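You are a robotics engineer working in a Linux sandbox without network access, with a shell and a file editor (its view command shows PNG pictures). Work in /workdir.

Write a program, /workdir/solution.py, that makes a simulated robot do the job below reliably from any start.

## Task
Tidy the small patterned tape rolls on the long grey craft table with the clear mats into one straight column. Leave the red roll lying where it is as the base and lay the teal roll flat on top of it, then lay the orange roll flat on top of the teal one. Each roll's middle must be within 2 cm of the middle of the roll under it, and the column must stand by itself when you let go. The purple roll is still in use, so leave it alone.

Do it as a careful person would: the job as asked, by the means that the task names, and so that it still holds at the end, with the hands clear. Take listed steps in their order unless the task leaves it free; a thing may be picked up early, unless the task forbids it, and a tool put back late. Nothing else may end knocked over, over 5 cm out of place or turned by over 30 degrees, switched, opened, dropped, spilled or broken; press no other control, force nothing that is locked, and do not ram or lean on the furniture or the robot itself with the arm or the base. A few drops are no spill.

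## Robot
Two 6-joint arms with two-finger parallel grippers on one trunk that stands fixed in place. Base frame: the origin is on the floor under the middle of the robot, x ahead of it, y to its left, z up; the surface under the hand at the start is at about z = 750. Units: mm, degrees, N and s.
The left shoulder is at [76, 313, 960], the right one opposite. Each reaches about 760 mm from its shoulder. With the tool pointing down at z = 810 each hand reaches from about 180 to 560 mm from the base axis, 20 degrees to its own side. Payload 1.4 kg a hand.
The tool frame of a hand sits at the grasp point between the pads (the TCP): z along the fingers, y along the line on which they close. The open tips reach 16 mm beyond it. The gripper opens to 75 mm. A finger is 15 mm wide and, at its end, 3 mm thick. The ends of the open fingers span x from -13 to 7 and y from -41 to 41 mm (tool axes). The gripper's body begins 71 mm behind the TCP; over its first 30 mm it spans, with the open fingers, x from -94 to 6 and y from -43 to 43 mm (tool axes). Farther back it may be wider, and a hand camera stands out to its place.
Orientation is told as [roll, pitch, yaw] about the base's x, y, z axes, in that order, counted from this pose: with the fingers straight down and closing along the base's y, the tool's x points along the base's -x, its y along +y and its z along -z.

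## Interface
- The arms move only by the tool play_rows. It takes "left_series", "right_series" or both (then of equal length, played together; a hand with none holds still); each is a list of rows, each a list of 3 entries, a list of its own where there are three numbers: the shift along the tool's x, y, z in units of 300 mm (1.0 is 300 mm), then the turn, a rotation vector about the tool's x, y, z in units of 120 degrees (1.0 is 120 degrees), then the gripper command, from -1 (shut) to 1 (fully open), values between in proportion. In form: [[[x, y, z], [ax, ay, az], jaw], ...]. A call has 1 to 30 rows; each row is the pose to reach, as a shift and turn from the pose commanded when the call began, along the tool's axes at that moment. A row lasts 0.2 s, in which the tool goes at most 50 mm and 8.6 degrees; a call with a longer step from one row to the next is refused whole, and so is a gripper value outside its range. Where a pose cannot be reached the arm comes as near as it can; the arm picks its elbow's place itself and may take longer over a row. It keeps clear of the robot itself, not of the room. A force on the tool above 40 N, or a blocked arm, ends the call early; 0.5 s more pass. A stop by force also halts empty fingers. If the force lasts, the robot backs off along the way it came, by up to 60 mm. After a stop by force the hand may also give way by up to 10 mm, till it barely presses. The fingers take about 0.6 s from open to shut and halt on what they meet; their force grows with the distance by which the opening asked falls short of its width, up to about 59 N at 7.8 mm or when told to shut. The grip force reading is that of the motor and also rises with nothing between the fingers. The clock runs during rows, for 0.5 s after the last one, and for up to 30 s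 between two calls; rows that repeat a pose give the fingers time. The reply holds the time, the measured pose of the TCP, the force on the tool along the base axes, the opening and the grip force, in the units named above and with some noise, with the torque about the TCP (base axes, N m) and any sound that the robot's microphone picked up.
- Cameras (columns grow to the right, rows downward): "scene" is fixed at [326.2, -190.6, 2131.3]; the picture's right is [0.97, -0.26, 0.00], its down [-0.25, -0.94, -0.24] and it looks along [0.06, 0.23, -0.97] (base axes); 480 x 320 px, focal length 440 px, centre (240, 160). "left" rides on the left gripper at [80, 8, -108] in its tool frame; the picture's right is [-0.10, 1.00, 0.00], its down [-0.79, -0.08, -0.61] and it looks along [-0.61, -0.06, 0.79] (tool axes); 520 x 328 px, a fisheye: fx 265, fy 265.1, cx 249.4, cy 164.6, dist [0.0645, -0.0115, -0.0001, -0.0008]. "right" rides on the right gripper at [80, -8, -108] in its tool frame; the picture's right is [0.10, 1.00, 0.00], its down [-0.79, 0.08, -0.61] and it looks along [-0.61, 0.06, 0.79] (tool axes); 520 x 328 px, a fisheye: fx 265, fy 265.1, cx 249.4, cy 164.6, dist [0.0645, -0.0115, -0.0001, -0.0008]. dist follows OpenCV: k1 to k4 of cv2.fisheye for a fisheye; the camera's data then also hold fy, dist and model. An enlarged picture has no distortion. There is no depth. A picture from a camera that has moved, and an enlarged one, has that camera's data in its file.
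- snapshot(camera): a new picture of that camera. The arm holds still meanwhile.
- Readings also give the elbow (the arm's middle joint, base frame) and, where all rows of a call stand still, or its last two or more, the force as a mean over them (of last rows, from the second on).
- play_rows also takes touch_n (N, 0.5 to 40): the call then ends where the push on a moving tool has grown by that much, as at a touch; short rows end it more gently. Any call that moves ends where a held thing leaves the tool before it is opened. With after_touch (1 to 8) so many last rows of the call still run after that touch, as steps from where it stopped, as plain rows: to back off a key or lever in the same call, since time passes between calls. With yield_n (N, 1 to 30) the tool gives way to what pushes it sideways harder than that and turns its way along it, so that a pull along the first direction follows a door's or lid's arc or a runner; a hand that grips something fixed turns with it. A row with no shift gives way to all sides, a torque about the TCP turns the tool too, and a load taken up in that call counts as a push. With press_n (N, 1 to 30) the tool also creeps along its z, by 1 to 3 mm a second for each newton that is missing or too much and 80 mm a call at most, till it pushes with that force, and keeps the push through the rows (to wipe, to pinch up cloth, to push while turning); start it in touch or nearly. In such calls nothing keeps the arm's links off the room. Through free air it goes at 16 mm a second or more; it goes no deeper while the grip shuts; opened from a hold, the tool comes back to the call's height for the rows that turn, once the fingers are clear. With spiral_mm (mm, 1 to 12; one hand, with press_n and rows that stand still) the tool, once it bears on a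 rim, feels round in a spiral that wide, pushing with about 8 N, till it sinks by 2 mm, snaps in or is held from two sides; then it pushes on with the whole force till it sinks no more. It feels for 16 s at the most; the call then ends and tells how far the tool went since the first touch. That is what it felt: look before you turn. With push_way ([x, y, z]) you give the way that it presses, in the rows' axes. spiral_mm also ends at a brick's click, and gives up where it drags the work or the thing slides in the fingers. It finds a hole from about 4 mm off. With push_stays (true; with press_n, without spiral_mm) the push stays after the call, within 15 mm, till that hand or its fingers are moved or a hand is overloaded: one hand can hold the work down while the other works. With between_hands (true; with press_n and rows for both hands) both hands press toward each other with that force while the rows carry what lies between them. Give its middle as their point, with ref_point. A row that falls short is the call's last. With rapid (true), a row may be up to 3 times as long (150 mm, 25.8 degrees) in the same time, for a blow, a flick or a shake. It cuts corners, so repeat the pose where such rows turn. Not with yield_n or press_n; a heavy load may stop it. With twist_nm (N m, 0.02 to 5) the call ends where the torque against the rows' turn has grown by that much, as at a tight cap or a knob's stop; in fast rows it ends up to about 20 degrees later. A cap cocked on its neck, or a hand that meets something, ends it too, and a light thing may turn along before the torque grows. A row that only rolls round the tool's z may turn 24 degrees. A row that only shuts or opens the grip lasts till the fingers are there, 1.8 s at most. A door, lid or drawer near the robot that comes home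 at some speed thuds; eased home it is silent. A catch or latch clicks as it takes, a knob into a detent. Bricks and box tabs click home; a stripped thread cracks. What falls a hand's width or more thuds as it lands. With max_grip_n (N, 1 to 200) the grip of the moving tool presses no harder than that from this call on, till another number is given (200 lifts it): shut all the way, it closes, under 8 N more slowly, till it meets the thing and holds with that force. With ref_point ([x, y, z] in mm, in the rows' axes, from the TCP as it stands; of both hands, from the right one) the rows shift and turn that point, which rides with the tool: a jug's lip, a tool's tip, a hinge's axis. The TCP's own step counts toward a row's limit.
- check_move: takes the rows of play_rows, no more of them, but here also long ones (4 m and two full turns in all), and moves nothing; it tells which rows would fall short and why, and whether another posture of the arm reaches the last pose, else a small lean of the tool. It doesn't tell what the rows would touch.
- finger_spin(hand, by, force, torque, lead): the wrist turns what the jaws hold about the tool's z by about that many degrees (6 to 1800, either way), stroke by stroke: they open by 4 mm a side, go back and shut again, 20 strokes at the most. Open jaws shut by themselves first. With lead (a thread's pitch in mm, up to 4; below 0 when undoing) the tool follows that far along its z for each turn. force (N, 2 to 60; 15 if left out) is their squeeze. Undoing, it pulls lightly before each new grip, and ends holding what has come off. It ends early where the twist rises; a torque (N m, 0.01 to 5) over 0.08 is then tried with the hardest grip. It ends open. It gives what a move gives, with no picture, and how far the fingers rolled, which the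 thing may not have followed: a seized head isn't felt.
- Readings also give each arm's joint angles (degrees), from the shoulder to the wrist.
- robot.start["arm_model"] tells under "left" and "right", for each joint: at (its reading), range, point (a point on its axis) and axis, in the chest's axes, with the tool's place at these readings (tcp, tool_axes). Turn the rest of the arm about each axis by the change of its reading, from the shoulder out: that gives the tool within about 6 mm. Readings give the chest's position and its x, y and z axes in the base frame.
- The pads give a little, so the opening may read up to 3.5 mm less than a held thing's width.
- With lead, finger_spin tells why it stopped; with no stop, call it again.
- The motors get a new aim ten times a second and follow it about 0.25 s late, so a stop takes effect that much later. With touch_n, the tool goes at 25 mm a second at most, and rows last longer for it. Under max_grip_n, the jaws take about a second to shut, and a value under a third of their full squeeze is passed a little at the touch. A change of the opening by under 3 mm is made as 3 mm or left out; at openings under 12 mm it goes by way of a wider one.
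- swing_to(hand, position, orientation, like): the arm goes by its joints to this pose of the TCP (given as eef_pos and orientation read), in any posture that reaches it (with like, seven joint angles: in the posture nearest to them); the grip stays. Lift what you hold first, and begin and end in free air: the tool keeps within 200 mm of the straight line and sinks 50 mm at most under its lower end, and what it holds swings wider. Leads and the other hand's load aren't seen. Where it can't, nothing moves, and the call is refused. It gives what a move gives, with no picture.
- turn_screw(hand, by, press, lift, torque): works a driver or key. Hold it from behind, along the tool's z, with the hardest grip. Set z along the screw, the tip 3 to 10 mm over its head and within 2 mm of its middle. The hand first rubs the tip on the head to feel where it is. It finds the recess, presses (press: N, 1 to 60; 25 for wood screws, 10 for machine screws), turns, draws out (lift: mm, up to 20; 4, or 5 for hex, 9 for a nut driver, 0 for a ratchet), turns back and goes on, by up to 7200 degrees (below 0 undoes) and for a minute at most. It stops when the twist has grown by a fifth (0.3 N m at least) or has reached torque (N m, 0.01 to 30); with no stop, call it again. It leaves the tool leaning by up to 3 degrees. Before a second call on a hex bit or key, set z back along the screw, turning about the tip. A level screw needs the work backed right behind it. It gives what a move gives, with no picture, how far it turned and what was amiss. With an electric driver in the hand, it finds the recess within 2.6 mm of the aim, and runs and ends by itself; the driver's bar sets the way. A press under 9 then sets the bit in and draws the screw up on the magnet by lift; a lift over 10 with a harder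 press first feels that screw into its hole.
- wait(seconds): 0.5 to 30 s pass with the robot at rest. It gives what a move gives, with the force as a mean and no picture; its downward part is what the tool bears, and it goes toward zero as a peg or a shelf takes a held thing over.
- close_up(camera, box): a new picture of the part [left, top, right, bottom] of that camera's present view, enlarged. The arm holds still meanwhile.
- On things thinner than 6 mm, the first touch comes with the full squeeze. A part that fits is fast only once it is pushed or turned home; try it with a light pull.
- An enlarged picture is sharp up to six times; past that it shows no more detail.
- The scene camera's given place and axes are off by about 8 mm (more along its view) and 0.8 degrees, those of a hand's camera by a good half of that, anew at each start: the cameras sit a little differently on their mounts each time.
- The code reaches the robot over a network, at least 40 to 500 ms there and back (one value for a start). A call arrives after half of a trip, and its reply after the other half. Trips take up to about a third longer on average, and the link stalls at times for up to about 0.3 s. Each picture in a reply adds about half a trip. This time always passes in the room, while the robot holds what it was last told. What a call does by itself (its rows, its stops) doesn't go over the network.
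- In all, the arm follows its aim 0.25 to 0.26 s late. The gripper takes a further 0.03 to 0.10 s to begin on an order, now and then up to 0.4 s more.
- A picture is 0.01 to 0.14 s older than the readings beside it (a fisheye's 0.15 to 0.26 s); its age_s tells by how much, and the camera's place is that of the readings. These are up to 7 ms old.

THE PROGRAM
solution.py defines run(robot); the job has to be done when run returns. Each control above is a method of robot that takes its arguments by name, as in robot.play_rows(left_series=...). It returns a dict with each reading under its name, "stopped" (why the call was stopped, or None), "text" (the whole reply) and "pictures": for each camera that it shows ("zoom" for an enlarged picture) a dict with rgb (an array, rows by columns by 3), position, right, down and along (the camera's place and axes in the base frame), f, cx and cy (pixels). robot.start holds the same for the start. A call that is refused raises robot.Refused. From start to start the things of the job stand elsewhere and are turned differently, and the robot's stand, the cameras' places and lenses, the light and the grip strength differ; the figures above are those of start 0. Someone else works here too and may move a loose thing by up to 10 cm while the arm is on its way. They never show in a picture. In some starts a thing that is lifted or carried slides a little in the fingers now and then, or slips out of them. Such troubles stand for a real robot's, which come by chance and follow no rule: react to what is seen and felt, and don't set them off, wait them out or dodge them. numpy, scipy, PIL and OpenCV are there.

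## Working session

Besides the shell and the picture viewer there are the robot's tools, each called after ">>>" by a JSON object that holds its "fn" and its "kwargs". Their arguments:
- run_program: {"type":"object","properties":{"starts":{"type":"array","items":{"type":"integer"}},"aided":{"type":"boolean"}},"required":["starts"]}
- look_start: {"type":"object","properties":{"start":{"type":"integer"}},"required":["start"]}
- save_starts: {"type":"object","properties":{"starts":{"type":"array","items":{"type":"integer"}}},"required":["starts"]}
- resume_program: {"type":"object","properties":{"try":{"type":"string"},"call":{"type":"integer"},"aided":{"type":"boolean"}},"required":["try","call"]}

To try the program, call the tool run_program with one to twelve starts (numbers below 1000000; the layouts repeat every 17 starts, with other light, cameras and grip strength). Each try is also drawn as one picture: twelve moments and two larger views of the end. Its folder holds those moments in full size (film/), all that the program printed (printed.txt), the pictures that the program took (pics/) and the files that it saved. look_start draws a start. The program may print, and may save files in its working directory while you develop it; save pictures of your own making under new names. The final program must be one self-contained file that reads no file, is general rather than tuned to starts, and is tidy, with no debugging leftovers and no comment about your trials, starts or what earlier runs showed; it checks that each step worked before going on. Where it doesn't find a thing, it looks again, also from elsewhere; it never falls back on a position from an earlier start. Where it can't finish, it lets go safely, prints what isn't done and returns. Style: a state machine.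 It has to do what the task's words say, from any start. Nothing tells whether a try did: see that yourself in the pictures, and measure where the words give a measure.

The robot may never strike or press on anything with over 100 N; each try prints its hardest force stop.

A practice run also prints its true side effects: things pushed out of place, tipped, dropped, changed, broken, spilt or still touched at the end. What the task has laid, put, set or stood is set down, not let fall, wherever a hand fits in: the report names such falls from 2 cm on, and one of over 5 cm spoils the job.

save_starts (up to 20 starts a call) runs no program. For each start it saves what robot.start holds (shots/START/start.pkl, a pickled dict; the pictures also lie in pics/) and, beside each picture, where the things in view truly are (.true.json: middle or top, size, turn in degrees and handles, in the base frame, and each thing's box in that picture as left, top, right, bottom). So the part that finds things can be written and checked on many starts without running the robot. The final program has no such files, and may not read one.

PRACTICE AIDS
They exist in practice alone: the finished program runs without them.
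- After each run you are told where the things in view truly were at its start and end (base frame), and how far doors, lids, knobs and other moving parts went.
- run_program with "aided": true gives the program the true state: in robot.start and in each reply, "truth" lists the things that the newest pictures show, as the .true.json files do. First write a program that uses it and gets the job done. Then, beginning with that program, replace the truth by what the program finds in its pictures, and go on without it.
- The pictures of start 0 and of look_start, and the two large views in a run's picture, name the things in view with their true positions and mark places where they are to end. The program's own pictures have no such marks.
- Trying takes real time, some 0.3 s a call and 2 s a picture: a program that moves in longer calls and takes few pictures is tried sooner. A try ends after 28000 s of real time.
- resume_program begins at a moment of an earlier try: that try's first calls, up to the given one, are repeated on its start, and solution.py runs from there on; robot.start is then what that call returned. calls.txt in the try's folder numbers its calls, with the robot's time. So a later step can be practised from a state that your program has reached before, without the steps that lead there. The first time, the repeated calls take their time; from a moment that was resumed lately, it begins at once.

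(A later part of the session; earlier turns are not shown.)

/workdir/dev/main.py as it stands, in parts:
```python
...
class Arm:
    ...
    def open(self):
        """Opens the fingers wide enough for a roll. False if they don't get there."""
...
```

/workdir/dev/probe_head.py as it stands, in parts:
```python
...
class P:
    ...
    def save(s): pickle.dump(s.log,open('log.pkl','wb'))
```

View /workdir/runs/031_start213/film.png

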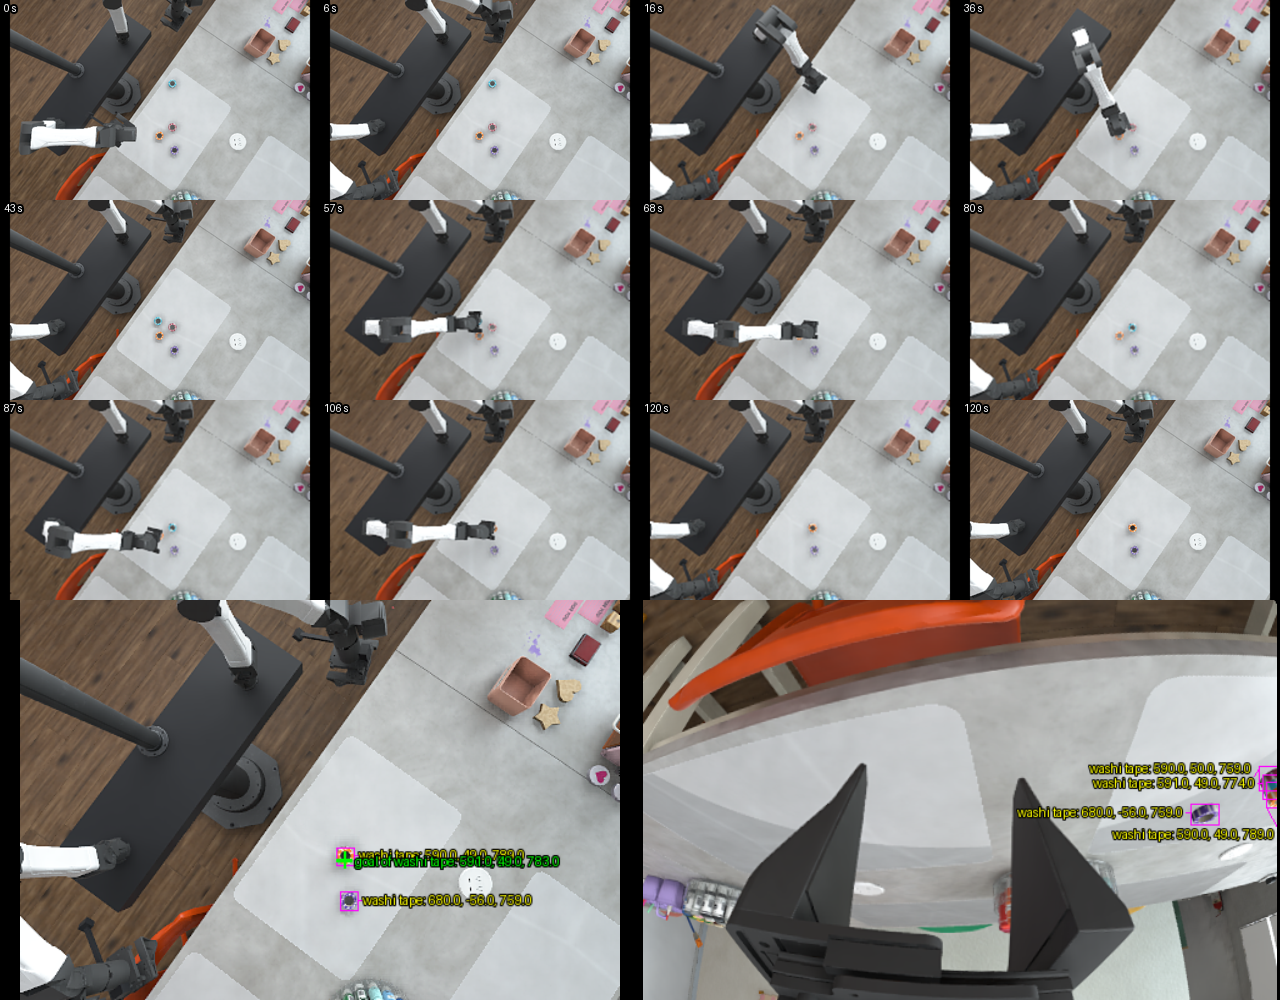

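```bash
cd /workdir && python3 - <<'E'
from PIL import Image, ImageDraw
rows={'031_start213':['021_zoom','025_left','028_left','033_zoom'],
'031_start220':['021_zoom','030_zoom','037_left','043_zoom'],
'031_start221':['051_zoom','055_right','058_right','063_zoom']}
W,H=480,330
im=Image.new('RGB',(W*4,H*len(rows)))
for r,(d,ps) in enumerate(rows.items()):
    for c,p in enumerate(ps):
        a=Image.open(f'runs/{d}/pics/{p}.png').convert('RGB')
        if 'zoom' not in p: a=a.crop((90,0,410,220))
        a=a.resize((W,H),Image.LANCZOS)
        ImageDraw.Draw(a).text((4,4),d[-3:]+' '+p,fill=(255,255,0))
        im.paste(a,(c*W,r*H))
im.save('dev/last_extra.png')
E
ls runs/030_start207/pics | grep png | tr '\n' ' '; echo; sed -n 22,48p runs/031_start220/calls.txt
```

```text
000_left.png 000_right.png 000_scene.png 004_scene.png 005_zoom.png 006_zoom.png 007_zoom.png 008_zoom.png 012_left.png 014_zoom.png 017_zoom.png 019_zoom.png 022_zoom.png 026_left.png 028_zoom.png 031_zoom.png 033_zoom.png 037_zoom.png 040_scene.png 044_right.png 046_zoom.png 048_zoom.png 051_zoom.png 053_zoom.png 057_right.png 060_zoom.png 062_zoom.png 065_zoom.png 068_right.png 071_zoom.png 073_zoom.png 076_zoom.png 079_zoom.png 082_scene.png 
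22 29.3 s play_rows
23 29.5 s close_up
24 31.1 s play_rows
25 31.3 s close_up
26 33.2 s play_rows
27 34.4 s play_rows
28 35.7 s play_rows
29 36.9 s play_rows
30 38.8 s play_rows
31 39.0 s snapshot
32 40.8 s play_rows
33 42.1 s play_rows
34 43.4 s play_rows
35 44.6 s play_rows
36 44.8 s close_up
37 46.7 s play_rows
38 48.4 s play_rows
39 48.5 s close_up
40 54.1 s play_rows
41 54.2 s snapshot
42 56.3 s play_rows
43 61.2 s play_rows
44 61.4 s snapshot
45 63.7 s play_rows
46 63.8 s close_up
47 65.6 s play_rows
48 65.7 s close_up
```

View /workdir/dev/last_extra.png

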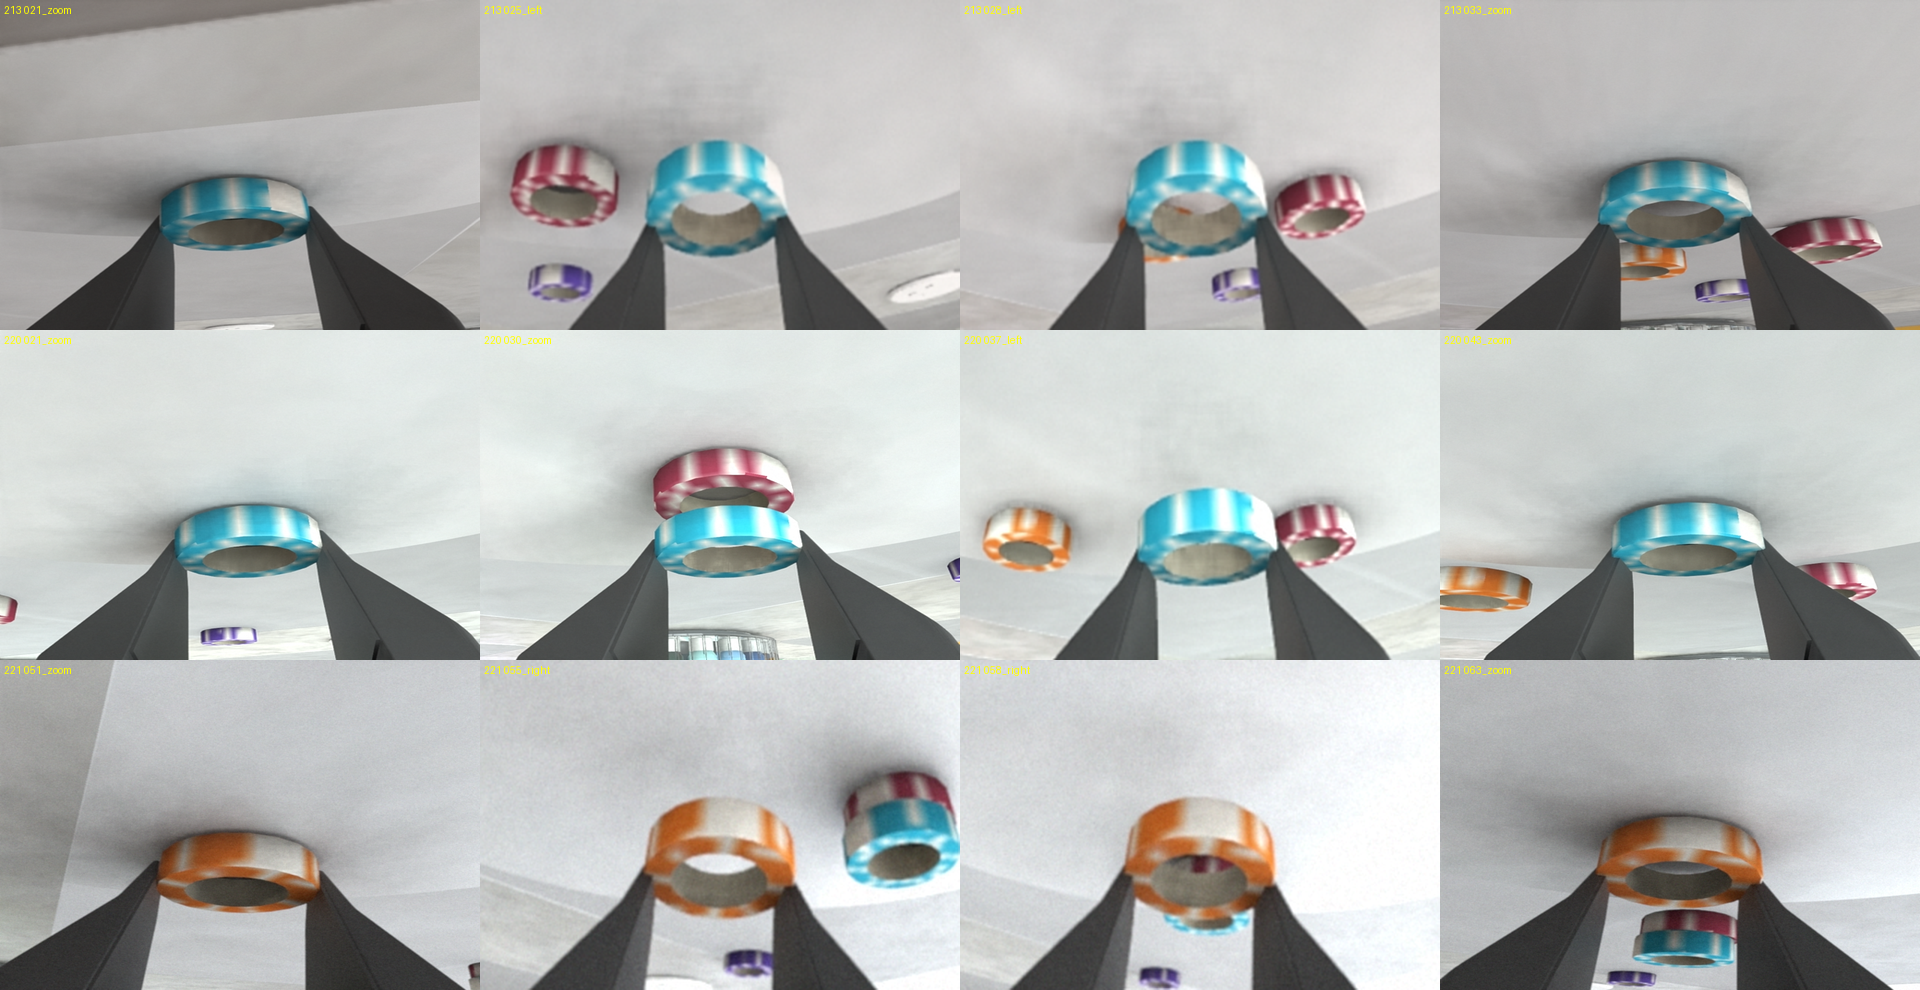

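```bash
cd /workdir && python3 - <<'E'
from PIL import Image, ImageDraw
rows={'030_start207':['053_zoom','062_zoom','065_zoom','076_zoom'],
'031_start219':['049_zoom','051_zoom','055_zoom','058_zoom'],
'031_start220':['025_left','028_zoom','030_zoom','047_zoom']}
W,H=480,330
im=Image.new('RGB',(W*4,H*len(rows)))
for r,(d,ps) in enumerate(rows.items()):
    for c,p in enumerate(ps):
        a=Image.open(f'runs/{d}/pics/{p}.png').convert('RGB')
        if 'zoom' not in p: a=a.crop((90,0,410,220))
        a=a.resize((W,H),Image.LANCZOS)
        ImageDraw.Draw(a).text((4,4),d[-3:]+' '+p,fill=(255,255,0))
        im.paste(a,(c*W,r*H))
im.save('dev/last_extra2.png')
E
grep -n -A14 "def holds\|def shut" solution.py; python3 -m py_compile solution.py && md5sum solution.py runs/031_start223/solution.py
```

```text
386:    def shut(self):
387-        """Shuts the fingers gently. True if they halt at a roll's width."""
388-        self.jaw = -1.0
389-        for _ in range(4):
390-            self.play(np.zeros((3, 2, 3)), max_grip_n=GRIP_FORCE)
391-            if self.squeeze > 0.5 * GRIP_FORCE or self.gap < RADIUS:
392-                break
393-        return GRIP_WIDTHS[0] < self.gap < GRIP_WIDTHS[1]
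394-
395:    def holds(self):
396-        return self.jaw < 0 and self.gap > 5 and self.squeeze > 0.3 * GRIP_FORCE
397-
398-    def rise_to(self, level):
399-        """Goes straight up, at least nearly that high."""
400-        for _ in range(4):
401-            if self.position[2] < level - 6:
402-                self.move(self.position + (level - self.position[2]) * UP, speed=60)
403-
404-    def park(self):
405-        """Goes to the side, out of the way of the other arm and of the scene camera. False if it can't."""
406-        place = np.array([290.0, self.outward * 450, 930.0])
407-        for _ in range(3):
408-            if np.linalg.norm(self.position - place) > 30:
409-                self.move(place, tool_axes(0, -LEANS[0], self.bearing(place) / 2))
1d57979c29b9ed1bfe0a94653e181f44  solution.py
1d57979c29b9ed1bfe0a94653e181f44  runs/031_start223/solution.py
```

View /workdir/dev/last_extra2.png

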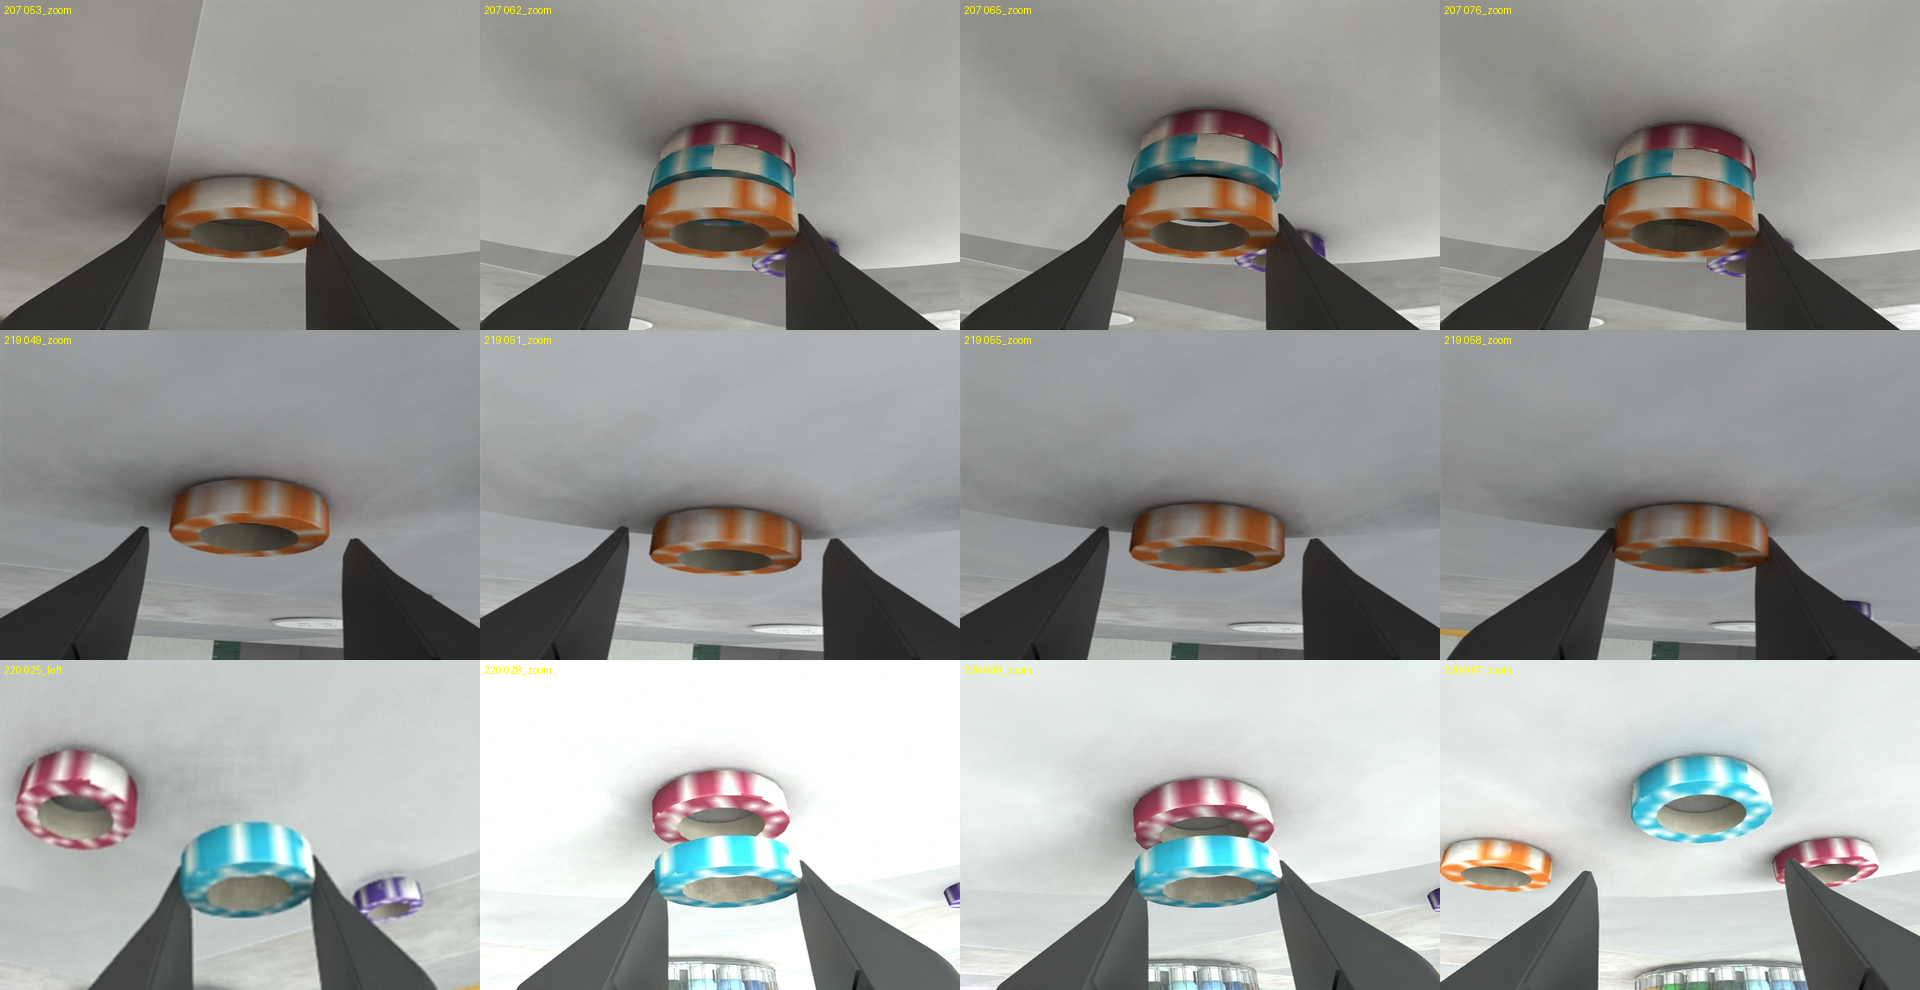

